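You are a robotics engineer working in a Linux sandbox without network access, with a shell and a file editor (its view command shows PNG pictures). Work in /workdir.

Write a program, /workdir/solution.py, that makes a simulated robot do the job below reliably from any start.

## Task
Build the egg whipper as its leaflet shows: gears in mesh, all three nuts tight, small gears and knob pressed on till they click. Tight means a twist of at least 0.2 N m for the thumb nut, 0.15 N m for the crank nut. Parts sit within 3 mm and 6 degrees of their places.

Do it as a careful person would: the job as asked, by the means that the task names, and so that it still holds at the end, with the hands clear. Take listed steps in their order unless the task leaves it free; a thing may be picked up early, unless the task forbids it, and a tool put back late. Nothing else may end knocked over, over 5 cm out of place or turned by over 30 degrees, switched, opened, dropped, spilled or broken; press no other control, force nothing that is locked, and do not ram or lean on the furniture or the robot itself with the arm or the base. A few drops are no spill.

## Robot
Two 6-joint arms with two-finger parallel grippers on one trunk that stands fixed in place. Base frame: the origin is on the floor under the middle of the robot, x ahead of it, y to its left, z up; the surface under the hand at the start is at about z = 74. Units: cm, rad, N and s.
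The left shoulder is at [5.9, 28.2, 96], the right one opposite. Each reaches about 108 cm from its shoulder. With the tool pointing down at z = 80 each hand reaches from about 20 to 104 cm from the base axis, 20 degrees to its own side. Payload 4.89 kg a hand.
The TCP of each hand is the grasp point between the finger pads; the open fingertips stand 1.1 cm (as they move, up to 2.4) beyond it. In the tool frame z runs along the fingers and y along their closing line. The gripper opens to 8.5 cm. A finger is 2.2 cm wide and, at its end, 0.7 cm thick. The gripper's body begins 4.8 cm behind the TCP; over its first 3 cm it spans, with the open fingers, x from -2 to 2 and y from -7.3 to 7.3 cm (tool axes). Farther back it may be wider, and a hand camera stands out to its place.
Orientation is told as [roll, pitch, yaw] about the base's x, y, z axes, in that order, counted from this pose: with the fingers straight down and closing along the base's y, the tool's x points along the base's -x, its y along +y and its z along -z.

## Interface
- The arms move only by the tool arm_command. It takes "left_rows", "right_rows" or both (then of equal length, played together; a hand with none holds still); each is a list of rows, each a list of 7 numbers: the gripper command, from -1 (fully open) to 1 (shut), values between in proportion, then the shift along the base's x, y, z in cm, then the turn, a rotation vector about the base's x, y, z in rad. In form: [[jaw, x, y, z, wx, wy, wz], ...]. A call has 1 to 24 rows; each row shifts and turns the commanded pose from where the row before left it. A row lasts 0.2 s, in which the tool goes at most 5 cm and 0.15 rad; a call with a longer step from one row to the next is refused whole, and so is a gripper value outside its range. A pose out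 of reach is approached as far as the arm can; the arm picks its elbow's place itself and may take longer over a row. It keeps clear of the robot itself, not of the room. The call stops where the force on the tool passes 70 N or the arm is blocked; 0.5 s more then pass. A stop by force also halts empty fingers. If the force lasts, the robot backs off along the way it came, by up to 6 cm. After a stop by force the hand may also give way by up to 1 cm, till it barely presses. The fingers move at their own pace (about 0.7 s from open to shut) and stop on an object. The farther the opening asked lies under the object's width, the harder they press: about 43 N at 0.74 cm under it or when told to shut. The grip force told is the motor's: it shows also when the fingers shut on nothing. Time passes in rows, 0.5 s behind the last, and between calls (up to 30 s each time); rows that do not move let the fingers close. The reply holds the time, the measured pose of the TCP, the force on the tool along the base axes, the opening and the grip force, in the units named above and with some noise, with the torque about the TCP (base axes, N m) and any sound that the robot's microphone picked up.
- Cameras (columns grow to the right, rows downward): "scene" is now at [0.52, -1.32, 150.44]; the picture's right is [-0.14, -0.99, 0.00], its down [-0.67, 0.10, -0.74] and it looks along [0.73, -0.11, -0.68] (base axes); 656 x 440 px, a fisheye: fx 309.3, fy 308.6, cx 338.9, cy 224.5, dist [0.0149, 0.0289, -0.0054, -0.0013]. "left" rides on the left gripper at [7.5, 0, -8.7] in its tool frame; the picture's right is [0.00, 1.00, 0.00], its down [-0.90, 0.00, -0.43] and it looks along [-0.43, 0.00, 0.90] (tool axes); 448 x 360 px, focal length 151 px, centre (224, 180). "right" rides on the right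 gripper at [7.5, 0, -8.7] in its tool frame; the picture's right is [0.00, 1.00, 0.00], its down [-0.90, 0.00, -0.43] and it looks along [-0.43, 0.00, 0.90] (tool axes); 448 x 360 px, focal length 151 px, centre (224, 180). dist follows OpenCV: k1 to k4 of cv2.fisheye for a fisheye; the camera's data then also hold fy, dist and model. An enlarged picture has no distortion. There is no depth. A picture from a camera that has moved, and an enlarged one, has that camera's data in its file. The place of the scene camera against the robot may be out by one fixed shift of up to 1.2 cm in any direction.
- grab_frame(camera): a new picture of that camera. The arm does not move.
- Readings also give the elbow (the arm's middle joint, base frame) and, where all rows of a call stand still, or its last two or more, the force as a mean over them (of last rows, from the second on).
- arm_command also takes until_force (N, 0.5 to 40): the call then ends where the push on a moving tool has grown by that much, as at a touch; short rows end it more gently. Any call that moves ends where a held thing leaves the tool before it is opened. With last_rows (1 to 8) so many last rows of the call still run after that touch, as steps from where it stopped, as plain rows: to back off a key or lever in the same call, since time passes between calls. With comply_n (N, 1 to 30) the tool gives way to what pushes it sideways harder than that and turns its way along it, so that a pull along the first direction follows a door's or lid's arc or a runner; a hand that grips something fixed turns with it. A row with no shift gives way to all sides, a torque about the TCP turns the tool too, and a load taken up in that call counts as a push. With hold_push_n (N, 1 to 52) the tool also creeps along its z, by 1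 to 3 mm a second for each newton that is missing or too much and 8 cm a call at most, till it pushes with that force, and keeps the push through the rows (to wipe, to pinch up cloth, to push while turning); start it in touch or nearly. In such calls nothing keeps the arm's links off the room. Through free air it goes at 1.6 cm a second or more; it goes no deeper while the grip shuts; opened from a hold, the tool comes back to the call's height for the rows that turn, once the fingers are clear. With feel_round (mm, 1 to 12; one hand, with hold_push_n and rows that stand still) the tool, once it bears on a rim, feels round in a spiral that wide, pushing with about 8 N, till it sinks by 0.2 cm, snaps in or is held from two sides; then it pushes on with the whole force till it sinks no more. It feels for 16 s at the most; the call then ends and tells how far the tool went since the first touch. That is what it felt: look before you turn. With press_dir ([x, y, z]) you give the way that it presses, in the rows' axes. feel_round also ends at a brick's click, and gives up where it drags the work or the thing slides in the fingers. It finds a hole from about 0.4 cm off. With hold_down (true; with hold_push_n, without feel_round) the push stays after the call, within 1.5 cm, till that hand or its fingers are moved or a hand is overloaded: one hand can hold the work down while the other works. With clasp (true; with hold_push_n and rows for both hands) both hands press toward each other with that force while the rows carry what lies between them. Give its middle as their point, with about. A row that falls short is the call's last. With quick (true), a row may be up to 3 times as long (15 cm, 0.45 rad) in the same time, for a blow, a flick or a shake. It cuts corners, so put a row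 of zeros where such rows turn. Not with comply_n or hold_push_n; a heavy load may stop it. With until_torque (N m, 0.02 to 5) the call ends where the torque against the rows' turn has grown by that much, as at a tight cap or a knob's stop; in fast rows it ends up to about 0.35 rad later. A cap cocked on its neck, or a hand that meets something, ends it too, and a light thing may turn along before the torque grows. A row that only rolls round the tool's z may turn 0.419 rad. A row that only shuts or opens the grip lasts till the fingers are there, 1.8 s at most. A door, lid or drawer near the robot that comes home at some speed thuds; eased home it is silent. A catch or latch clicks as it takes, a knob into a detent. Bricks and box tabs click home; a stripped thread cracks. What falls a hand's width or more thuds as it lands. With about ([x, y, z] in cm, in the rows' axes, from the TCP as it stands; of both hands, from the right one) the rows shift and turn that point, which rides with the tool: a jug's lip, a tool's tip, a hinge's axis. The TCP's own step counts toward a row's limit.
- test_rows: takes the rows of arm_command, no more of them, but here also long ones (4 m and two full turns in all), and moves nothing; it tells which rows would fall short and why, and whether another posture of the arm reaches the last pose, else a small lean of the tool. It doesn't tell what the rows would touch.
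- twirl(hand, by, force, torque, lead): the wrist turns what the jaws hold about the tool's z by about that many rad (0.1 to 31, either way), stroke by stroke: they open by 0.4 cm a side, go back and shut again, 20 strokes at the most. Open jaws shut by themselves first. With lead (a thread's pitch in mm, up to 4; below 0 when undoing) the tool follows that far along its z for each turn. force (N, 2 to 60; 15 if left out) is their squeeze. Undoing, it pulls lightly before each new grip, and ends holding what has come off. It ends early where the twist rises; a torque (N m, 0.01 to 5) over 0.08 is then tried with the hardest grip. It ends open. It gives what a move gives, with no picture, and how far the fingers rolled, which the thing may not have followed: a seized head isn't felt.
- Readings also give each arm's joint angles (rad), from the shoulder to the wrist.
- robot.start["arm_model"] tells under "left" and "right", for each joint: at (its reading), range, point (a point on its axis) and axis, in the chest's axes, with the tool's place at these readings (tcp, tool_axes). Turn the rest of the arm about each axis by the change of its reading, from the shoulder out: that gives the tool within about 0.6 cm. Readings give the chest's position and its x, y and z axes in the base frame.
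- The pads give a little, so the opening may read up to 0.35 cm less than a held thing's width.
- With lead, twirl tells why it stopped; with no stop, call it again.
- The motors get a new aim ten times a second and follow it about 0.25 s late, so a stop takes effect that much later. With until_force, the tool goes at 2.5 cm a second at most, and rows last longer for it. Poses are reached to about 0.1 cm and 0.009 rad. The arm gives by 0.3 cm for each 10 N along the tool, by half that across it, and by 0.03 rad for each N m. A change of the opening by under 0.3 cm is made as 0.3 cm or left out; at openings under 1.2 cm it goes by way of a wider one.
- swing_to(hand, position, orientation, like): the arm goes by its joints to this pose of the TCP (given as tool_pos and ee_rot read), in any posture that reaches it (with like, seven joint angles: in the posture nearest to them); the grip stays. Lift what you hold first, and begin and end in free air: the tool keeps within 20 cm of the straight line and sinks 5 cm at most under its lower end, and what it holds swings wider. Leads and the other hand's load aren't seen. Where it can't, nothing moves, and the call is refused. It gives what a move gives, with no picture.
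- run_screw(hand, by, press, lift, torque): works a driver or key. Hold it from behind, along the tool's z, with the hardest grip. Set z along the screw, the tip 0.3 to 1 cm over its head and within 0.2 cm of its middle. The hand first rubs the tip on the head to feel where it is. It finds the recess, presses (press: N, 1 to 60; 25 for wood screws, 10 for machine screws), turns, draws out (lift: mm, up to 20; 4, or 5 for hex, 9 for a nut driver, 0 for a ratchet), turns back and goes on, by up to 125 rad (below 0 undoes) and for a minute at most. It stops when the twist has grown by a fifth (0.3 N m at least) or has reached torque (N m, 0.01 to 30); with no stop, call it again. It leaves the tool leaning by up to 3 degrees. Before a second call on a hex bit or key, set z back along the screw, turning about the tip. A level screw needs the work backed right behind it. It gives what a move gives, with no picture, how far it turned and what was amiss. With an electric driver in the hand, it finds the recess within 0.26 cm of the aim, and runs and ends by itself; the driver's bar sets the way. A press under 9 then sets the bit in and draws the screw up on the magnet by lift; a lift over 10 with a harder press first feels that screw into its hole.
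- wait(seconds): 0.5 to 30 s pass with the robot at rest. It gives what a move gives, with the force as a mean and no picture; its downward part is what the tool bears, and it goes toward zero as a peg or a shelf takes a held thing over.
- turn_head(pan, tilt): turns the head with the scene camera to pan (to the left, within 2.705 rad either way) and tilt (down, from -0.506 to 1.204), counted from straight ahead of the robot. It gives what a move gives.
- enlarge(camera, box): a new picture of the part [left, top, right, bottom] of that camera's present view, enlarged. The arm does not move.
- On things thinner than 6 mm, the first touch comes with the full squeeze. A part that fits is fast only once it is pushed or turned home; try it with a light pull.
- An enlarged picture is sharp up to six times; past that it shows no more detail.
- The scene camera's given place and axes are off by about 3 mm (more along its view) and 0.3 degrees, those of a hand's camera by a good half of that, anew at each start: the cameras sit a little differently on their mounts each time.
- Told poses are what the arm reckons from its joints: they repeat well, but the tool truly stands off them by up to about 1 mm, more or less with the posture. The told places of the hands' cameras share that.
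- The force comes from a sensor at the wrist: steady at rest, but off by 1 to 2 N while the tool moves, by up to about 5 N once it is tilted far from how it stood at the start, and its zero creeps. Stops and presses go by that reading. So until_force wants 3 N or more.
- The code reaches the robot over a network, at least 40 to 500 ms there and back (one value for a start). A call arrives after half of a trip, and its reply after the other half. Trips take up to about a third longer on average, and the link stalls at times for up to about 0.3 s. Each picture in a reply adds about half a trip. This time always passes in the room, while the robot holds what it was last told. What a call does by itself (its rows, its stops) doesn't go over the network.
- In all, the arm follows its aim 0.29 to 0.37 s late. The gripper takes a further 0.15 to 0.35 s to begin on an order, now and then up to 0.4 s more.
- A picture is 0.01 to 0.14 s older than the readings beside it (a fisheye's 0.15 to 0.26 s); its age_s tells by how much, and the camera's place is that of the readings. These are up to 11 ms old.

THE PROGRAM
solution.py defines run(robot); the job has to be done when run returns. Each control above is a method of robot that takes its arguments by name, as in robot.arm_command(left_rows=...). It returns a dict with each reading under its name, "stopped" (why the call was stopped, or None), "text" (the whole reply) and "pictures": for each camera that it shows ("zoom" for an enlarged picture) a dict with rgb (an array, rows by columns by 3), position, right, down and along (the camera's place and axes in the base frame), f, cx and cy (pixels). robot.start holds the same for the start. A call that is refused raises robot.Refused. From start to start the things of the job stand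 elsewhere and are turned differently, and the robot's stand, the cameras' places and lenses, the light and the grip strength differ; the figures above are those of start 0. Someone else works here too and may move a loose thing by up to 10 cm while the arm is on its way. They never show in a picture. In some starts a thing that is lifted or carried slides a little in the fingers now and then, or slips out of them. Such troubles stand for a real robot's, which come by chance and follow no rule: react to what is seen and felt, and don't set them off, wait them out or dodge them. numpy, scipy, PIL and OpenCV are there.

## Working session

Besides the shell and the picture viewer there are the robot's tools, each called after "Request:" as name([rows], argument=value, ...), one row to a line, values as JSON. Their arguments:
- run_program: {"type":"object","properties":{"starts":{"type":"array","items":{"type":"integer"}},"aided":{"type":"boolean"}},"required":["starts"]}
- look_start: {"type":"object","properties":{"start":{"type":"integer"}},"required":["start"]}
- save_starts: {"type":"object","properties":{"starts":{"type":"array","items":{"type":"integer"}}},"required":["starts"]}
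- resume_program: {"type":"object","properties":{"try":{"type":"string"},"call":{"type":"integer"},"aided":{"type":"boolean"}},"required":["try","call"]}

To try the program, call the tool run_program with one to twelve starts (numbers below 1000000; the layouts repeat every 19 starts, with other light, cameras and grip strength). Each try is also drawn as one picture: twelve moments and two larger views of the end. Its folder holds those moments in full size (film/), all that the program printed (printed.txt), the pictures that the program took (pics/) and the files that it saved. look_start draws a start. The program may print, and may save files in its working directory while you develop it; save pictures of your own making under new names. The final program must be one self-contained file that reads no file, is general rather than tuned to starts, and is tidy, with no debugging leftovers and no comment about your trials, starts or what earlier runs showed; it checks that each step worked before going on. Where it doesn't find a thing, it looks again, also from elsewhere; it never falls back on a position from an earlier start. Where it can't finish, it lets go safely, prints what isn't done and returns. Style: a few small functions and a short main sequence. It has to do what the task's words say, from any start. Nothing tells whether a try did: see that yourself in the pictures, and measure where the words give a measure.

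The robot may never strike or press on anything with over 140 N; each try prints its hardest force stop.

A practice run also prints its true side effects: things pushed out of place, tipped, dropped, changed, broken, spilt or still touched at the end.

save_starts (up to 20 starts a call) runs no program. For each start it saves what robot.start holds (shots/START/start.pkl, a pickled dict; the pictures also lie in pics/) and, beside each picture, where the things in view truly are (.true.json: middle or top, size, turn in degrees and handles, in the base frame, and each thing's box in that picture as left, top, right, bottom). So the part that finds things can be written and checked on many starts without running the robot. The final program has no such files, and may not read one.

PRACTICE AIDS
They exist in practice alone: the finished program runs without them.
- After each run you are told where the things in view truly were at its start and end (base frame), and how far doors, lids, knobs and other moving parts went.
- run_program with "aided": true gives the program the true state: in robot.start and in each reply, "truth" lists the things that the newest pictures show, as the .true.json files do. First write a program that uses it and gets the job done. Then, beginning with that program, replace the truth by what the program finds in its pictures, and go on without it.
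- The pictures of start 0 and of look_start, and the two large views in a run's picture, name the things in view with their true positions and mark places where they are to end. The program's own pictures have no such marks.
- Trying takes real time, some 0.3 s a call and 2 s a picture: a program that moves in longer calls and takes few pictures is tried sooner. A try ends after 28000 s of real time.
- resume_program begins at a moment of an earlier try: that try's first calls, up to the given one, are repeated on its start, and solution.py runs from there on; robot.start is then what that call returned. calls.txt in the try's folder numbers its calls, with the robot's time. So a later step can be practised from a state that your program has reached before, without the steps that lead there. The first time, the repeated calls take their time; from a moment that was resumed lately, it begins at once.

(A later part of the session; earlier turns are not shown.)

```bash
cd /workdir && cat tools/dev.py tools/ed.py tools/load.py tools/vv.py tools/sup.py tools/dry.py; cat /tmp/a.py; ls runs
```

```text
# ======== development harness (not part of the final program)
import pickle as _pk, time as _tm, os as _os, sys as _sys
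np.set_printoptions(precision=3, suppress=True, linewidth=170)
class _Robot:
    def __init__(s, r): s._r, s.n, s.start, s.Refused = r, 0, r.start, r.Refused
    def __getattr__(s, name):
        f = getattr(s._r, name)
        def call(**k):
            out = f(**k); s.n += 1; s.t = out.get('time') or getattr(s, 't', 0); s.truth = out.get('truth') or getattr(s, 'truth', [])
            print('#%d' % (s.n + _BASECALL[0]), name, out['text'], file=_FULL, flush=True)
            side = 'left' if 'left_rows' in k or k.get('hand') == 'left' else 'right'
            opts = {a: b for a, b in k.items() if not a.endswith('_rows')}
            first = out['text'].split('\n')
            sound = [(a, b if len(str(b)) < 300 else '') for a, b in out.items() if not a.startswith(('left', 'right', 'chest', 'head', 'time', 'text', 'stopped', 'pictures', 'truth'))]
            if name in ('arm_command', 'twirl', 'wait') and ((opts and opts != {'until_force': 5.0}) or out['stopped'] or sound or name != 'arm_command'):
                log('  #%d r%.0f %s %s z=%.2f F=%s M=%s open=%.2f %s %s' % (s.n + _BASECALL[0], _tm.time() - _T0, name[:5], opts, out[side + '_tool_pos'][2], np.round(out[side + '_contact_force'], 1), np.round(out[side + '_moment'], 2), out[side + '_opening'], (out['stopped'] or '').replace('the force on the tool changed by as much as was asked; the commanded pose now lies on the row', 'FORCE').split("'s line")[0][:260], sound or ''))
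            s.last = out
            return out
        return call
_LOG = open('log.txt', 'w'); _FULL = open('full.txt', 'w')
def log(*a): print(*a, file=_LOG, flush=True)
_N = [0]
def _draw(views, kind, frame, edges, tag, bodies=[]):
    for v in views[-1:]:
        im = v.rgb.clip(0, 255).astype('u1').copy(); uv, n, ok = v.outline(placed(frame, visible(v, edges, frame, bodies + [(kind.blocks, frame)])))
        for a in uv[ok]: cv2.circle(im, tuple(int(x) for x in a * 16), 14, (0, 255, 0), -1, cv2.LINE_AA, 4)
        cv2.putText(im, tag, (3, 14), 0, .5, (255, 0, 255), 1); cv2.imwrite('v%03d.jpg' % _N[0], im[..., ::-1])
_refine = refine
def refine(views, kind, frame, spread, bodies, search=None, axes=shift()):
    F, sup = _refine(views, kind, frame, spread, bodies, search, axes); _N[0] += 1; edges = None
    log('  v%03d fit %s n=%d sup=%.2f at %s d=%s tilt=%s dyaw=%.3f' % (_N[0], kind.name, len(views), sup, F[:3, 3], (F - frame)[:3, 3] @ axes[:3, :3], F[:2, 2], turn_of(F @ inv(frame))[2]))
    _draw(views, kind, F, kind.edges if edges is None else edges, '%d %s %.2f' % (_N[0], kind.name, sup), bodies)
    if _KEEP: _pk.dump(([(v.rgb.clip(0,255).astype('u1'), v.eye, v.axes, v.focal, v.centre, v.tool, v.gripper) for v in views], kind.name, frame, spread, bodies, F), open('f%03d.pkl' % _N[0], 'wb'))
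    return F, sup
_KEEP = True
_KINDS = {k.name: k for k in SEARCH_ORDER}
def save_state(b, name):
    st = dict(things=[(t.kind.name, t.pose, t.mounted) for t in b.things], area=b.area, head=b.head_mount, call=b.robot.n + _BASECALL[0],
              arms=[(a.mount, a.jaw, (a.aim, a.drift), b.things.index(a.load) if a.load else None, a.hold) for a in b.arms])
    _pk.dump(st, open('state_%s.pkl' % name, 'wb')); log('== %s done: call %d t=%s real=%.0f' % (name, st['call'], b.robot.t, _tm.time() - _T0))
_BASECALL = [0]; _T0 = _tm.time()
def load_state(b, path):
    st = _pk.load(open(path, 'rb')); b.things = [Thing(_KINDS[n], p, m) for n, p, m in st['things']]; b.area = st['area']; b.head_mount = st['head']; _BASECALL[0] = st['call']
    for a, (m, j, aim, l, h) in zip(b.arms, st['arms']): a.mount, a.jaw, (a.aim, a.drift), a.load, a.hold = m, j, aim, None if l is None else b.things[l], h

_TRUE = {'base': 'whipper base', 'bowl': 'whipper bowl', 'deck': 'gear deck', 'bridge': 'bridge plate', 'sleeve': 'spacer sleeve', 'crank': 'crank arm', 'strainer': 'yolk strainer', 'knob': 'crank knob'}
def _base(b): return [t for t in b.things if t.kind is BASE][0]
def tru(b, word):
    for t in b.robot.truth:
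        w = moved(inv(_base(b).pose), array([t['centre']]))[0]
        if t['name'] == _TRUE.get(word, word) and norm(w[:2]) < 13: log('   TRUE', t['name'], 'W', w, 'yaw', t['yaw'], 'tilt', t.get('tilt'), t.get('foot_top_z'))
def snap(b, name, point=None, half=40):
    """scene camera close-up"""
    p = b.robot.grab_frame(camera='scene')['pictures']['scene'] if not hasattr(b, '_cam') else b._cam; b._cam = p
    q = array([p['right'], p['down'], p['along']]) @ ((_base(b).pose[:3, 3] + 10 * UP if point is None else point) - p['position'])
    r = np.hypot(*q[:2]); u = array([p['cx'], p['cy']]) + p['f'] * np.arctan2(r, q[2]) * q[:2] / r
    z = b.robot.enlarge(camera='scene', box=[int(x) for x in (*(u - half), *(u + half))])['pictures']['zoom']
    cv2.imwrite(name + '.jpg', z['rgb'][..., ::-1])
import traceback as _tb, builtins as _bi
cv2.setNumThreads(1)
def print(*a, **k):
    _bi.print(*a, **k)
    if not k: log('!!', *a)
_ALL_STEPS = list(STEPS); _RESUME = None; _STOP = 99
_mount, _take_stock, _run, _pick, _lower_into, _line_up, _set_down, _overview = mount, take_stock, run, pick, lower_into, line_up, set_down, overview
def mount(b, step):
    i = [s is step for s in _ALL_STEPS].index(True)
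    if i >= _STOP: raise SystemExit
    log('-- step', i, step.kind.name, 'call', b.robot.n + _BASECALL[0])
    _mount(b, step); tru(b, step.kind.name)
    if step.kind is THUMB_NUT: tru(b, 'base'); tru(b, 'bridge')
    save_state(b, 's%02d' % i)
def take_stock(b):
    if _RESUME: load_state(b, _RESUME); return
    _take_stock(b); log('stock', ' '.join('%s(%.0f,%.0f)' % (t.kind.name, *t.pose[:2, 3]) for t in b.things), 'head', b.head_mount[:2, 3]); save_state(b, 'cal')
def pick(b, arm, thing, tool, v):
    log('  pick', arm.side, thing.kind.name, thing.pose[:3, 3], 'tilt %.0f' % np.degrees(np.arccos(-tool[2, 2]))); _pick(b, arm, thing, tool, v); log('  held open=%.2f' % arm.opening)
def lower_into(arm, seat, step):
    log('  lined', (arm.load.pose - seat)[:2, 3], turn_of(arm.load.pose @ inv(seat)) * 1000); ok = _lower_into(arm, seat, step)
    log('  left', (arm.tool @ arm.hold - seat)[:3, 3], ok); return ok
def set_down(b, arm, places):
    t = arm.load; _set_down(b, arm, places); log('  set down at', t.pose[:3, 3], 'axis', t.pose[:3, 2])
def overview(b):
    v = _overview(b); _N[0] += 1; cv2.imwrite('v%03d.jpg' % _N[0], v.rgb.clip(0, 255).astype('u1')[..., ::-1]); log('  v%03d overview' % _N[0]); return v
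def run(robot):
    try: _run(_Robot(robot))
    except SystemExit: pass
    except Exception: log(_tb.format_exc()); _bi.print(_tb.format_exc()[-400:])
    log('END cpu %.0f real %.0f' % (_tm.process_time(), _tm.time() - _T0))
def resume(run, state):
    """state: 'cal' or 'sNN'"""
    global _RESUME, STEPS
    _RESUME = '/workdir/runs/%s/state_%s.pkl' % (run, state); STEPS = _ALL_STEPS[0 if state == 'cal' else int(state[1:]) + 1:]
def sub(p,*pairs):
    p='/workdir/'+p; s=open(p).read()
    for a,b in pairs:
        assert s.count(a)==1,(p,a,s.count(a)); s=s.replace(a,b)
    open(p,'w').write(s)
def between(p,a,b,new):
    p='/workdir/'+p; s=open(p).read(); i=s.index(a); j=s.index(b,i+1) if b else len(s)
    open(p,'w').write(s[:i]+new+s[j:])
"""exec the src files into a namespace for offline tests"""
import glob,sys,pickle,json,time
sys.path.insert(0,'/workdir/tools')
from mont import mont
for _f in sorted(glob.glob('/workdir/src/[0-9]*.py')):
    exec(compile(open(_f).read(),_f,'exec'),globals())
np.set_printoptions(precision=3,suppress=True,linewidth=160)
def saved(s): return pickle.load(open(glob.glob(f'/workdir/runs/00[67]_start{19+s}/sv.pkl')[0],'rb'))
NAMES={'whipper base':'base','whipper bowl':'bowl','gear deck':'deck','bridge plate':'bridge','spacer sleeve':'sleeve','crank arm':'crank','yolk strainer':'strainer','crank knob':'knob'}
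def truth(s):
    T={}
    for f in glob.glob(f'/workdir/shots/{s}/pics/*.true.json'):
        for t in json.load(open(f))['things']: T[t['name'],tuple(t['centre'])]=dict(t,name=NAMES.get(t['name'],t['name']))
    return list(T.values())
def draw(v,E,im=None,z=1,col=(0,255,0)):
    if im is None: im=cv2.resize(v.rgb.clip(0,255).astype('u1'),None,fx=z,fy=z,interpolation=cv2.INTER_CUBIC)
    uv,n,ok=v.outline(E)
    for a in uv[ok]: cv2.circle(im,tuple(int(x) for x in ((a+.5)*z-.5)*16),16,col,-1,cv2.LINE_AA,4)
    return im
KINDS={k.name:k for k in SEARCH_ORDER}
def fitfile(run,n):
    vs,name,frame,spread,bodies,F=pickle.load(open(glob.glob(f'/workdir/runs/{run:03d}_*')[0]+f'/f{n:03d}.pkl','rb')); out=[]
    for rgb,eye,axes,focal,centre,tool,gr in vs:
        v=View.__new__(View); v.rgb=rgb.astype('f4'); v.eye,v.axes,v.focal,v.centre,v.tool,v.gripper=eye,axes,focal,centre,tool,gr; v.open=np.ones(rgb.shape[:2],'f4'); v.cache={}; out.append(v)
    return out,KINDS[name],frame,spread,bodies,F
def radial(v,F,z,r0,r1,a0=0,a1=2*pi,x=0,y=0,n=360,m=120):
    a=np.linspace(a0,a1,n); r=np.linspace(r0,r1,m)
    P=np.stack([x+r[:,None]*np.cos(a),y+r[:,None]*np.sin(a),z+0*r[:,None]*a],-1)
    return sample(v.rgb,v.project(moved(F,P.reshape(-1,3))).reshape(m,n,2)).clip(0,255).astype('u1')
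def refit(run,n,spread=None,search=None,z=1,axes=shift()):
    vs,k,fr,sp,b,F=fitfile(run,n); G,sup=refine(vs,k,fr,sp if spread is None else spread,b,search,axes)
    print(run,n,k.name,'sup %.2f'%sup,G[:3,3],'vs old',(G-F)[:3,3],G[:2,2])
    return draw(vs[-1],placed(G,visible(vs[-1],k.edges,G,b+[(k.blocks,G)])),z=z)
"""vv.py RUN start/n start/n ... -> /tmp/vv.png montage of overlay pics"""
import sys,cv2,glob,numpy as np
def path(a):
    s,n=a.split('/'); return f'/workdir/runs/{int(sys.argv[1]):03d}_start{s}/'+(f'v{int(n):03d}.jpg' if n.isdigit() else n+'.jpg')
ims=[cv2.imread(path(a)) for a in sys.argv[2:]]
W,H=(336,270) if len(ims)>6 else (448,360)
def fit(im):
    s=min(W/im.shape[1],H/im.shape[0]); im=cv2.resize(im,None,fx=s,fy=s,interpolation=cv2.INTER_AREA); o=np.zeros((H,W,3),'u1'); o[:im.shape[0],:im.shape[1]]=im[:H,:W]; return o
ims=[fit(i) for i in ims]; c=min(4 if len(ims)>6 else 3,len(ims))
while len(ims)%c: ims.append(ims[0]*0)
cv2.imwrite('/tmp/vv.png',np.vstack([np.hstack(ims[i:i+c]) for i in range(0,len(ims),c)]))
"""lowest supports per kind and stage in some runs"""
import sys,re,glob,collections
D=collections.defaultdict(list)
for f in sorted(sum([glob.glob(f'/workdir/runs/{int(r):03d}_*/log.txt') for r in sys.argv[1:]],[])):
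    for m in re.finditer(r'v(\d+) fit (.*?) n=(\d) sup=([\d.]+)',open(f).read()):
        D[m[2]].append((float(m[4]),'%s/%s%s'%(f.split('start')[1].split('/')[0],m[1],'h' if m[3]=='2' else '')))
for k,v in D.items(): v.sort(); print(k,len(v),'median %.2f'%v[len(v)//2][0],' '.join('%.2f:%s'%x for x in v[:7]))
"""kinematic dry run of the whole program on the surveyed layouts (no vision, no physics)"""
exec(open('/workdir/tools/load.py').read())
import os,traceback
from multiprocessing import Pool
def things_of(s):
    f=f'/workdir/cache/things{s}.pkl'
    if not os.path.exists(f):
        d=saved(s); v=View(mosaic([d['scene',i] for i in (4,1,0,2,3,5)])); A=table_extent(v); out=[(t.kind.name,t.pose) for t in survey(v,A)]
        pickle.dump((out,A),open(f,'wb'))
    return pickle.load(open(f,'rb'))
class R:
    class Refused(Exception): pass
    start={s+k:v for s,p in(('left',[69,28,104]),('right',[54,-27,108])) for k,v in (('_tool_pos',p),('_ee_rot',[0,0,0]),('_opening',8.5),('_contact_force',[0,0,0]),('_moment',[0,0,0]))}
ROWS=[0]
def follow(s,poses,**o):
    path=np.r_[[s.aim],poses]; assert norm(np.diff(path[:,:3,3],axis=0),axis=1).max()<5.01 and norm(turn_of(path[1:]@inv(path[:-1])),axis=1).max()<.151
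    if not s.reaches(path[-1]): print('  unreachable',s.side,path[-1,:3,3])
    ROWS[0]+=len(poses); s.aim=s.tool=path[-1]; s.opening=(1-s.jaw)*4.25 if not s.load else GRIPS[s.load.kind].width; return {'stopped':None}
Arm.follow=follow; Arm.look=lambda *a:'view'; Arm.twirl=lambda s,*a,**k:{'stopped':'x'}
def check_hold(arm,*a): arm.load.pose=arm.tool@arm.hold; arm.opening=GRIPS[arm.load.kind].width
def refine(v,k,F,*a,**o): return F,1
def inspect(bench,arm,thing,tool):
    bench.travel(arm, bench.vantage(arm, tool, moved(thing.pose, thinned(thing.kind.edges, 16)[:, :3]), thing)); return 'view'
def turn_to_fit(*a): pass
def press(b,a): pass
STEPS=[Step(s.kind,s.host,s.place,s.entry,s.marks,s.proud,press if s.finish and s.finish.__name__=='press' else s.finish,s.which) for s in STEPS]
def lower_into(arm,seat,step): arm.move(seat@inv(arm.hold)); return True
def set_down(bench,arm,places):
    place=best_seat(bench,arm,places); bench.travel(arm,shift(z=2.0)@place@inv(arm.hold)); arm.move(place@inv(arm.hold)); NOTE.append('relay(%s %d,%d->%d,%d %s)'%(arm.load.kind.name,*P0[0],*place[:2,3],'up' if place[2,2]>.7 else 'lying')); let_go(arm)
_pick=pick; P0=[0]; NOTE=[]
def pick(bench,arm,thing,tool,v):
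    P0[0]=thing.pose[:2,3]; NOTE.append('%s%s'%(arm.side[0],'' if tool[2,2]<-.98 else '%.0f'%np.degrees(np.arccos(-tool[2,2])))); _pick(bench,arm,thing,tool,v)
def one(s):
    global overview
    cv2.setNumThreads(1); del NOTE[:]; t0=time.process_time(); ROWS[0]=0
    T,A=things_of(s); TS=pickle.load(open('/workdir/cache/truth_scene.pkl','rb'))[s]; b=Bench(R); b.area=A; t0=time.process_time()
    d=saved(s); V=View(mosaic([d['scene',i] for i in (4,1,0,2,3,5)]))
    def overview(b):
        for a in b.arms: b.park(a)
        return V
    for k in dict.fromkeys(SEARCH_ORDER):
        tr=[F for n,F,_ in TS if n==k.name]; de=[F for n,F in T if n==k.name]
        use=tr+[F for F in de if not any(norm((F-G)[:2,3])<4 for G in tr)]
        b.things+=[Thing(k,F,k is BASE) for F in use[:SEARCH_ORDER.count(k)]]
    for st in STEPS:
        if not b.all(st.kind): NOTE.append('NO '+st.kind.name); b.things.append(Thing(st.kind,shift(40,30,74)@st.kind.rests[0]))
        try: mount(b,st)
        except Trouble as e: NOTE.append('\n  TROUBLE %s at %s: %s'%(st.kind.name,b.all(st.kind)[0].pose[:3,3],e)+traceback.format_exc()[-900:]); break
        except Exception: NOTE.append(traceback.format_exc()); break
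    return '%d cpu%.0f rows%d '%(s,time.process_time()-t0,ROWS[0])+' '.join(NOTE)
if __name__=='__main__':
    for r in Pool(2).imap(one,[int(a) for a in sys.argv[1:]] or range(19)): print(r,flush=True)
exec(open('/workdir/tools/load.py').read())
import re,collections
from multiprocessing import Pool
def ff(run,s,n):
    vs,name,frame,spread,bodies,F=pickle.load(open(f'/workdir/runs/{run:03d}_start{s}/f{n:03d}.pkl','rb')); out=[]
    for rgb,eye,axes,focal,centre,tool,gr in vs:
        v=View.__new__(View); v.rgb=rgb.astype('f4'); v.eye,v.axes,v.focal,v.centre,v.tool,v.gripper=eye,axes,focal,centre,tool,gr; v.open=np.ones(rgb.shape[:2],'f4'); v.cache={}; out.append(v)
    return out,KINDS[name],frame,spread,bodies,F
def metrics(v,k,F,b):
    rows=visible(v,k.edges,F,b+[(k.blocks,F)])
    px,nr,sh=v.outline(placed(F,rows)); px,nr=px[sh],nr[sh]
    if len(px)<6: return [0]*5
    sc=v.scale(moved(F,rows[sh,:3]).mean(0)); w=max(1.5,.06*sc)
    gap,st=nearest_edges(v,px,nr,w); br=sample(v.rgb,px).mean(-1)
    offs=np.linspace(-w,w,5); g=sample(v.grain(1),px[:,None]+offs[:,None]*nr[:,None])
    ag=(g[...,0]*(nr[:,0]**2-nr[:,1]**2)[:,None]+g[...,1]*2*nr.prod(-1)[:,None]).max(1)
    return [np.mean((abs(gap)<w)&(st>2.5)),np.mean((abs(gap)<w)&(st>5)),np.mean((abs(gap)<w)&(st>.05*br+1)),ag.mean(),np.mean(ag>.1)]
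def job(a):
    cv2.setNumThreads(1); s,n,neg=a; vs,k,fr,sp,b,F=ff(19,s,n); v=vs[-1]
    if neg is None: return k.name,'+',s,n,metrics(v,k,F,b)
    k2=KINDS[neg]; c=moved(F,k.middle[None])[0]; G=k2.rests[0]; G=pose(c-moved(G,k2.middle[None])[0])@G
    G,_=refine([v],k2,G,(.2,.2,.1,.004,.004,.08),[]); return neg,'-',s,n,metrics(v,k2,G,[])
J=[]
for s in (0,1,4,7):
    for m in re.finditer(r'v(\d+) fit (.*?) n=(\d) sup=([\d.]+)',open(f'/workdir/runs/019_start{s}/log.txt').read()):
        n=int(m[1])
        if m[2]=='knob' and s==0 and n>143:
            if n%4==0: J+=[(s,n,k) for k in ('knob','sleeve','crank nut','thumb nut','small gear')]
        elif not(m[2]=='base' and n<4) and (s,n) not in((0,40),(7,114),(7,115),(0,138),(1,89)): J.append((s,n,None))
R=Pool(2).map(job,J); D=collections.defaultdict(list)
for k,sg,s,n,m in R: D[k,sg].append(m+[s*1000+n])
for (k,sg),v in sorted(D.items()):
    v=array(v); f=(lambda x:np.sort(x)[[0,1,len(x)//10]]) if sg=='+' else (lambda x:np.sort(x)[[-1,-2,-len(x)//5]])
    print('%-11s%s %3d'%(k,sg,len(v)),*[f(v[:,i]).round(2) for i in range(5)],v[np.argsort(v[:,4])[[0,1] if sg=='+' else [-1,-2]],5].astype(int))
002_start1
003_start0
004_start0
005_start0
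006_start19
006_start20
006_start21
006_start22
006_start23
006_start24
006_start25
006_start26
006_start27
006_start28
007_start29
007_start30
007_start31
007_start32
007_start33
007_start34
007_start35
007_start36
007_start37
008_start0
009_start0
010_start0
011_start0
012_start0
013_start0
014_start0
015_start0
016_start0
017_start0
018_start0
019_start0
019_start1
019_start4
019_start7
```

```bash
cd /workdir && grep -n "step 12" -A200 runs/019_start0/log.txt | cut -c1-220 | head -120
```

```text
243:-- step 12 crank call 317
244-  v114 fit crank n=1 sup=0.90 at [69.986  3.278 73.97 ] d=[-0.006 -0.006 -0.03 ] tilt=[ 0. -0.] dyaw=-0.004
245-  pick left crank [69.986  3.278 73.97 ] tilt 0
246-  v115 fit crank n=2 sup=0.78 at [69.983  3.275 73.974] d=[-0.003 -0.003  0.004] tilt=[ 0. -0.] dyaw=0.000
247-  v116 fit crank n=1 sup=0.95 at [70.034  3.294 74.032] d=[-0.037  0.044 -0.04 ] tilt=[ 0.001 -0.002] dyaw=-0.001
248-  held open=1.99
249-  v117 fit bridge n=1 sup=0.91 at [49.824 -4.84  86.428] d=[-0.055  0.035  0.004] tilt=[ 0. -0.] dyaw=-0.002
250-  v118 fit large gear n=1 sup=0.62 at [47.346 -9.098 83.729] d=[-0.03  -0.082  0.001] tilt=[-0. -0.] dyaw=-0.000
251-  v119 fit crank n=1 sup=0.93 at [ 46.732 -14.13   95.822] d=[-0.005 -0.002 -0.001] tilt=[ 0.    -0.001] dyaw=0.000
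252-  v120 fit crank n=1 sup=0.97 at [47.303 -9.097 93.753] d=[ 0.002  0.007 -0.   ] tilt=[0.001 0.002] dyaw=-0.000
253-  lined [-0.042  0.002] [-2.028  1.064  4.406]
254-  #334 r849 arm_c {'until_force': 6.0} z=93.33 F=[ 1.3 -1.1 -0.3] M=[ 0.16  0.21 -0.04] open=1.99 stopped in row 12 (left hand): FORCE 
255-  left [-0.004 -0.027  0.025] True
256-  v121 fit crank n=1 sup=0.53 at [47.372 -9.193 90.913] d=[ 0.028 -0.094  0.143] tilt=[-0.    -0.001] dyaw=-0.014
257-   TRUE crank arm W [-6.259  2.692 17.476] yaw -62.0 tilt 12 [89.5, 93.6]
258-== s12 done: call 337 t=809.0 real=852
259--- step 13 crank nut call 337
260-  v122 fit crank nut n=1 sup=0.87 at [89.122 22.598 73.995] d=[-0.004 -0.007 -0.005] tilt=[-0. -0.] dyaw=0.000
261-  pick left crank nut [89.122 22.598 73.995] tilt 0
262-  v123 fit crank nut n=2 sup=0.54 at [89.08  22.579 74.014] d=[-0.042 -0.019  0.019] tilt=[0. 0.] dyaw=0.000
263-!! Trouble: the crank nut has moved.
264-  #343 r856 wait {'seconds': 0.5} z=111.91 F=[-0.4  0.4 -0.7] M=[-0.07 -0.14 -0.02] open=2.55  
265-  #344 r857 wait {'seconds': 0.5} z=111.91 F=[-0.1  0.4 -0.8] M=[-0.07 -0.1  -0.02] open=2.55  
266--- step 13 crank nut call 344
267-  v124 fit crank nut n=1 sup=0.92 at [89.112 22.596 73.988] d=[-0.006  0.005 -0.012] tilt=[0. 0.] dyaw=0.000
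268-  pick left crank nut [89.112 22.596 73.988] tilt 0
269-  v125 fit crank nut n=2 sup=0.50 at [89.11  22.594 74.01 ] d=[-0.002 -0.002  0.021] tilt=[0. 0.] dyaw=0.000
270-!! Trouble: the crank nut has moved.
271-  #350 r861 wait {'seconds': 0.5} z=111.95 F=[ 0.3  0.8 -0.5] M=[-0.11  0.    0.  ] open=2.55  
272-  #351 r861 wait {'seconds': 0.5} z=111.95 F=[ 0.   0.9 -0.5] M=[-0.12 -0.04  0.  ] open=2.55  
273--- step 13 crank nut call 351
274-  v126 fit crank nut n=1 sup=0.92 at [89.14 22.61 74.01] d=[ 0.001 -0.003  0.01 ] tilt=[-0. -0.] dyaw=-0.000
275-  pick left crank nut [89.14 22.61 74.01] tilt 0
276-  v127 fit crank nut n=2 sup=0.41 at [89.132 22.609 74.028] d=[-0.008 -0.001  0.018] tilt=[-0.  0.] dyaw=-0.000
277-!! Trouble: the crank nut has moved.
278-  #357 r866 wait {'seconds': 0.5} z=111.95 F=[ 0.6  0.8 -0.4] M=[-0.14  0.06  0.01] open=2.55  
279-  #358 r867 wait {'seconds': 0.5} z=111.95 F=[ 0.8  0.7 -0.5] M=[-0.12  0.09  0.02] open=2.55  
280--- step 13 crank nut call 358
281-  v128 fit crank nut n=1 sup=0.85 at [89.132 22.588 73.992] d=[ 0.002 -0.012 -0.008] tilt=[0. 0.] dyaw=0.000
282-  pick left crank nut [89.132 22.588 73.992] tilt 0
283-  v129 fit crank nut n=2 sup=0.56 at [89.092 22.567 74.025] d=[-0.04  -0.021  0.033] tilt=[0. 0.] dyaw=0.000
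284-  v130 fit crank nut n=1 sup=0.85 at [89.086 22.568 74.054] d=[ 0.009 -0.021  0.024] tilt=[-0.004 -0.   ] dyaw=-0.000
285-  held open=2.49
286-  v131 fit bridge n=1 sup=0.92 at [49.858 -4.811 86.431] d=[0.034 0.028 0.004] tilt=[ 0. -0.] dyaw=0.001
287-  v132 fit large gear n=1 sup=0.66 at [47.357 -9.05  83.734] d=[-0.028  0.022  0.001] tilt=[-0. -0.] dyaw=-0.000
288-  v133 fit crank nut n=1 sup=0.88 at [ 48.998 -16.324  95.817] d=[-0.001  0.     0.002] tilt=[0.002 0.002] dyaw=0.000
289-  v134 fit crank nut n=1 sup=0.88 at [47.344 -9.071 93.765] d=[-0.    -0.001  0.002] tilt=[-0.007  0.003] dyaw=-0.000
290-  v135 fit crank nut n=1 sup=0.92 at [47.335 -9.048 93.776] d=[ 0.    -0.     0.002] tilt=[0.002 0.003] dyaw=0.000
291-  lined [-0.019  0.005] [-3.888  2.286  2.438]
292-  #377 r887 arm_c {'until_force': 6.0} z=94.93 F=[ 0.5 -0.8  0.4] M=[ 0.11  0.12 -0.03] open=2.49 stopped in row 7 (left hand): FORCE 
293-  left [-0.015 -0.028  0.632] True
294-  #380 r1012 twirl {'hand': 'left', 'by': 31.0, 'torque': 0.22, 'lead': 1.25} z=94.78 F=[ 0.5 -1.1 -0.7] M=[ 0.14  0.12 -0.03] open=3.72  [('fingers rolled', 17.628), ('strokes', 7)]
295-  #381 r1141 twirl {'hand': 'left', 'by': 31.0, 'torque': 0.22, 'lead': 1.25} z=94.78 F=[ 0.9 -1.1 -0.3] M=[ 0.14  0.15 -0.03] open=3.64  [('fingers rolled', 15.708), ('strokes', 6)]
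296-  #382 r1219 twirl {'hand': 'left', 'by': 31.0, 'torque': 0.22, 'lead': 1.25} z=94.87 F=[ 0.6 -0.6 -1. ] M=[ 0.07  0.12 -0.02] open=3.67 the twist at the wrist rose to the torque asked for [('fingers rolled', 4.765),
297-  #385 r1273 twirl {'hand': 'left', 'by': 6.1002266810751085} z=95.00 F=[ 1.  -1.1  0.3] M=[ 0.14  0.16 -0.02] open=3.75  [('fingers rolled', 6.109), ('strokes', 4)]
298-  v136 fit crank nut n=1 sup=0.86 at [47.392 -9.05  91.853] d=[0.038 0.004 0.079] tilt=[-0.005  0.001] dyaw=-0.000
299-== s13 done: call 388 t=1065.0 real=1275
300--- step 14 knob call 388
301-  v137 fit knob n=1 sup=0.84 at [54.099 35.912 75.133] d=[-0.019 -0.021 -0.017] tilt=[ 0.833 -0.551] dyaw=0.012
302-  v138 fit knob n=1 sup=0.60 at [56.725 34.12  75.357] d=[-0.118  0.037  0.009] tilt=[-0.841  0.538] dyaw=0.027
303-  v139 overview
304-  pick left knob [54.099 35.912 75.133] tilt 49
305-  v140 fit knob n=2 sup=0.71 at [54.101 35.907 75.123] d=[ 0.002 -0.005 -0.01 ] tilt=[ 0.835 -0.547] dyaw=0.005
306-  v141 fit knob n=1 sup=0.78 at [54.063 35.876 75.113] d=[0.015 0.002 0.02 ] tilt=[ 0.833 -0.55 ] dyaw=-0.003
307-  held open=2.55
308-  v142 fit knob n=1 sup=0.76 at [54.077 35.848 78.127] d=[ 0.003 -0.001  0.   ] tilt=[ 0.833 -0.549] dyaw=0.000
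309-  v143 fit knob n=1 sup=0.78 at [74.935  1.518 76.033] d=[ 0.004 -0.001  0.001] tilt=[-0.    -0.004] dyaw=0.000
310-  #411 r1303 arm_c {'until_force': 5.0} z=77.21 F=[-1.   1.1  1.6] M=[-0.1  -0.02  0.01] open=2.55 stopped in row 11 (left hand): FORCE 
311-  set down at [75.034  1.516 73.962] axis [ 0.001 -0.003  1.   ]
312-  v144 fit knob n=1 sup=0.20 at [76.967  1.598 75.145] d=[ 0.168  0.008 -0.005] tilt=[-0.997 -0.046] dyaw=0.008
313-  v145 fit knob n=1 sup=0.33 at [73.835  1.496 75.346] d=[ 0.328  0.03  -0.002] tilt=[0.998 0.025] dyaw=-0.013
314-  v146 fit knob n=1 sup=0.18 at [72.827 10.68  75.147] d=[-0.17   0.046 -0.003] tilt=[-0.995  0.075] dyaw=-0.022
315-  v147 fit knob n=1 sup=0.20 at [69.627 10.846 75.348] d=[-0.081  0.037  0.001] tilt=[ 0.997 -0.046] dyaw=0.008
316-  v148 overview
317-  v149 fit knob n=1 sup=0.22 at [76.945  1.606 75.151] d=[ 0.008 -0.003  0.001] tilt=[-0.997 -0.056] dyaw=0.007
318-  v150 fit knob n=1 sup=0.14 at [73.772  1.493 75.349] d=[0.125 0.046 0.001] tilt=[0.996 0.059] dyaw=0.010
319-  v151 fit knob n=1 sup=0.12 at [65.791 12.121 75.148] d=[-0.05   0.113 -0.002] tilt=[0.989 0.135] dyaw=0.049
320-  v152 fit knob n=1 sup=0.20 at [69.104 12.46  75.348] d=[-0.018  0.169 -0.   ] tilt=[-0.996 -0.061] dyaw=-0.025
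321-  v153 fit knob n=1 sup=0.18 at [72.563  0.701 75.152] d=[-0.193 -0.062  0.002] tilt=[0.945 0.321] dyaw=0.015
322-  v154 fit knob n=1 sup=0.18 at [75.889  1.75  75.348] d=[-0.001 -0.027  0.001] tilt=[-0.941 -0.332] dyaw=0.026
323-  v155 fit knob n=1 sup=0.14 at [65.381 12.281 75.148] d=[-0.01   0.13  -0.002] tilt=[0.988 0.14 ] dyaw=0.054
324-  v156 fit knob n=1 sup=0.10 at [68.664 12.53  75.347] d=[-0.008  0.092 -0.001] tilt=[-0.995 -0.083] dyaw=-0.004
325-  v157 fit knob n=1 sup=0.42 at [73.454 22.645 75.148] d=[ 0.016 -0.018 -0.002] tilt=[-0.136 -0.989] dyaw=0.016
326-  v158 fit knob n=1 sup=0.44 at [72.957 19.535 75.348] d=[0.021 0.128 0.001] tilt=[0.155 0.986] dyaw=-0.003
327-  v159 fit knob n=1 sup=0.35 at [73.425 22.649 75.149] d=[ 0.1   -0.054 -0.001] tilt=[-0.121 -0.991] dyaw=-0.018
328-  v160 fit knob n=1 sup=0.44 at [72.959 19.539 75.346] d=[-0.026  0.113 -0.002] tilt=[0.152 0.986] dyaw=-0.050
329-  v161 fit knob n=1 sup=0.37 at [73.417 22.57  75.149] d=[-0.006 -0.016 -0.001] tilt=[-0.125 -0.99 ] dyaw=0.031
330-  v162 fit knob n=1 sup=0.33 at [72.928 19.43  75.352] d=[0.016 0.098 0.004] tilt=[0.161 0.985] dyaw=-0.006
331-  v163 fit knob n=1 sup=0.29 at [73.716 24.126 75.148] d=[ 0.015 -0.079 -0.002] tilt=[-0.125 -0.99 ] dyaw=0.019
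332-  v164 fit knob n=1 sup=0.32 at [73.164 20.961 75.358] d=[-0.063  0.016  0.01 ] tilt=[0.193 0.979] dyaw=-0.050
333-  v165 fit knob n=1 sup=0.24 at [76.786  0.683 75.147] d=[ 0.055 -0.031 -0.003] tilt=[-0.887  0.458] dyaw=-0.006
334-  v166 fit knob n=1 sup=0.30 at [73.922  2.03  75.349] d=[ 0.127 -0.179  0.002] tilt=[ 0.895 -0.442] dyaw=0.012
335-  v167 fit knob n=1 sup=0.16 at [72.914 10.648 75.149] d=[-0.136  0.032 -0.001] tilt=[-0.994  0.088] dyaw=-0.031
336-  v168 fit knob n=1 sup=0.10 at [69.663 10.856 75.347] d=[-0.098  0.052 -0.001] tilt=[ 0.997 -0.041] dyaw=0.016
337-  v169 fit knob n=1 sup=0.38 at [ 75.216 -18.778  75.148] d=[-0.131 -0.115 -0.002] tilt=[ 0.239 -0.969] dyaw=-0.025
338-  v170 fit knob n=1 sup=0.30 at [ 76.185 -21.779  75.348] d=[-0.031  0.061 -0.   ] tilt=[-0.285  0.957] dyaw=0.022
339-  v171 fit knob n=1 sup=0.08 at [ 84.292 -23.386  75.149] d=[ 0.046 -0.099 -0.001] tilt=[-0.247 -0.967] dyaw=0.027
340-  v172 fit knob n=1 sup=0.15 at [ 83.33  -26.359  75.352] d=[-0.014  0.096  0.004] tilt=[0.264 0.963] dyaw=0.009
341-  v173 fit knob n=1 sup=0.42 at [73.46  22.627 75.149] d=[-0.006 -0.005 -0.001] tilt=[-0.15  -0.987] dyaw=0.027
342-  v174 fit knob n=1 sup=0.42 at [72.957 19.492 75.345] d=[ 0.074  0.102 -0.002] tilt=[0.156 0.986] dyaw=0.021
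343-  v175 fit knob n=1 sup=0.18 at [74.85  23.224 75.146] d=[ 0.073 -0.041 -0.004] tilt=[-0.98  -0.188] dyaw=0.036
344-  v176 fit knob n=1 sup=0.39 at [71.534 22.926 75.347] d=[ 0.011  0.165 -0.001] tilt=[0.977 0.203] dyaw=0.051
345-  v177 fit knob n=1 sup=0.41 at [72.927 19.513 75.147] d=[-0.078 -0.078 -0.003] tilt=[0.16  0.985] dyaw=-0.041
346-  v178 fit knob n=1 sup=0.43 at [73.45  22.643 75.342] d=[ 0.051 -0.218 -0.006] tilt=[-0.158 -0.986] dyaw=-0.039
347-  v179 fit knob n=1 sup=0.28 at [73.642 22.562 75.149] d=[ 0.008 -0.033 -0.001] tilt=[0.165 0.985] dyaw=0.003
348-  v180 fit knob n=1 sup=0.34 at [74.102 25.701 75.343] d=[-0.085 -0.141 -0.004] tilt=[-0.169 -0.984] dyaw=-0.001
349-  v181 fit knob n=1 sup=0.59 at [ 76.451 -18.942  75.149] d=[-0.052  0.017 -0.001] tilt=[-0.98 -0.19] dyaw=-0.012
350-  v182 fit knob n=1 sup=0.33 at [ 73.316 -19.508  75.348] d=[ 0.04   0.116 -0.   ] tilt=[0.967 0.246] dyaw=0.046
351-  v183 overview
352-  pick right knob [ 76.451 -18.942  75.149] tilt 32
353-  v184 fit knob n=2 sup=0.00 at [ 76.45  -18.942  75.149] d=[-0.001  0.    -0.   ] tilt=[-0.98  -0.189] dyaw=-0.001
354-!! Trouble: the knob has moved.
355-  #499 r1421 wait {'seconds': 0.5} z=80.58 F=[ 1.2 -0.1  0.6] M=[ 0.04  0.03 -0.11] open=4.00  
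356-  #500 r1422 wait {'seconds': 0.5} z=80.58 F=[0.8 0.2 0.7] M=[ 0.   -0.03 -0.08] open=4.00  
357--- step 14 knob call 500
358-  v185 fit knob n=1 sup=0.29 at [ 75.174 -19.005  75.15 ] d=[0.024 0.014 0.   ] tilt=[-0.989  0.132] dyaw=-0.007
359-  v186 fit knob n=1 sup=0.13 at [ 71.915 -18.57   75.347] d=[ 0.034  0.035 -0.   ] tilt=[ 0.992 -0.11 ] dyaw=0.016
360-  v187 fit knob n=1 sup=0.00 at [ 73.593 -23.625  75.185] d=[-0.375  0.399  0.035] tilt=[-0.458 -0.886] dyaw=0.012
361-  v188 fit knob n=1 sup=0.44 at [ 72.393 -26.879  75.354] d=[-0.028  0.053  0.006] tilt=[0.447 0.892] dyaw=0.024
362-  v189 overview
```

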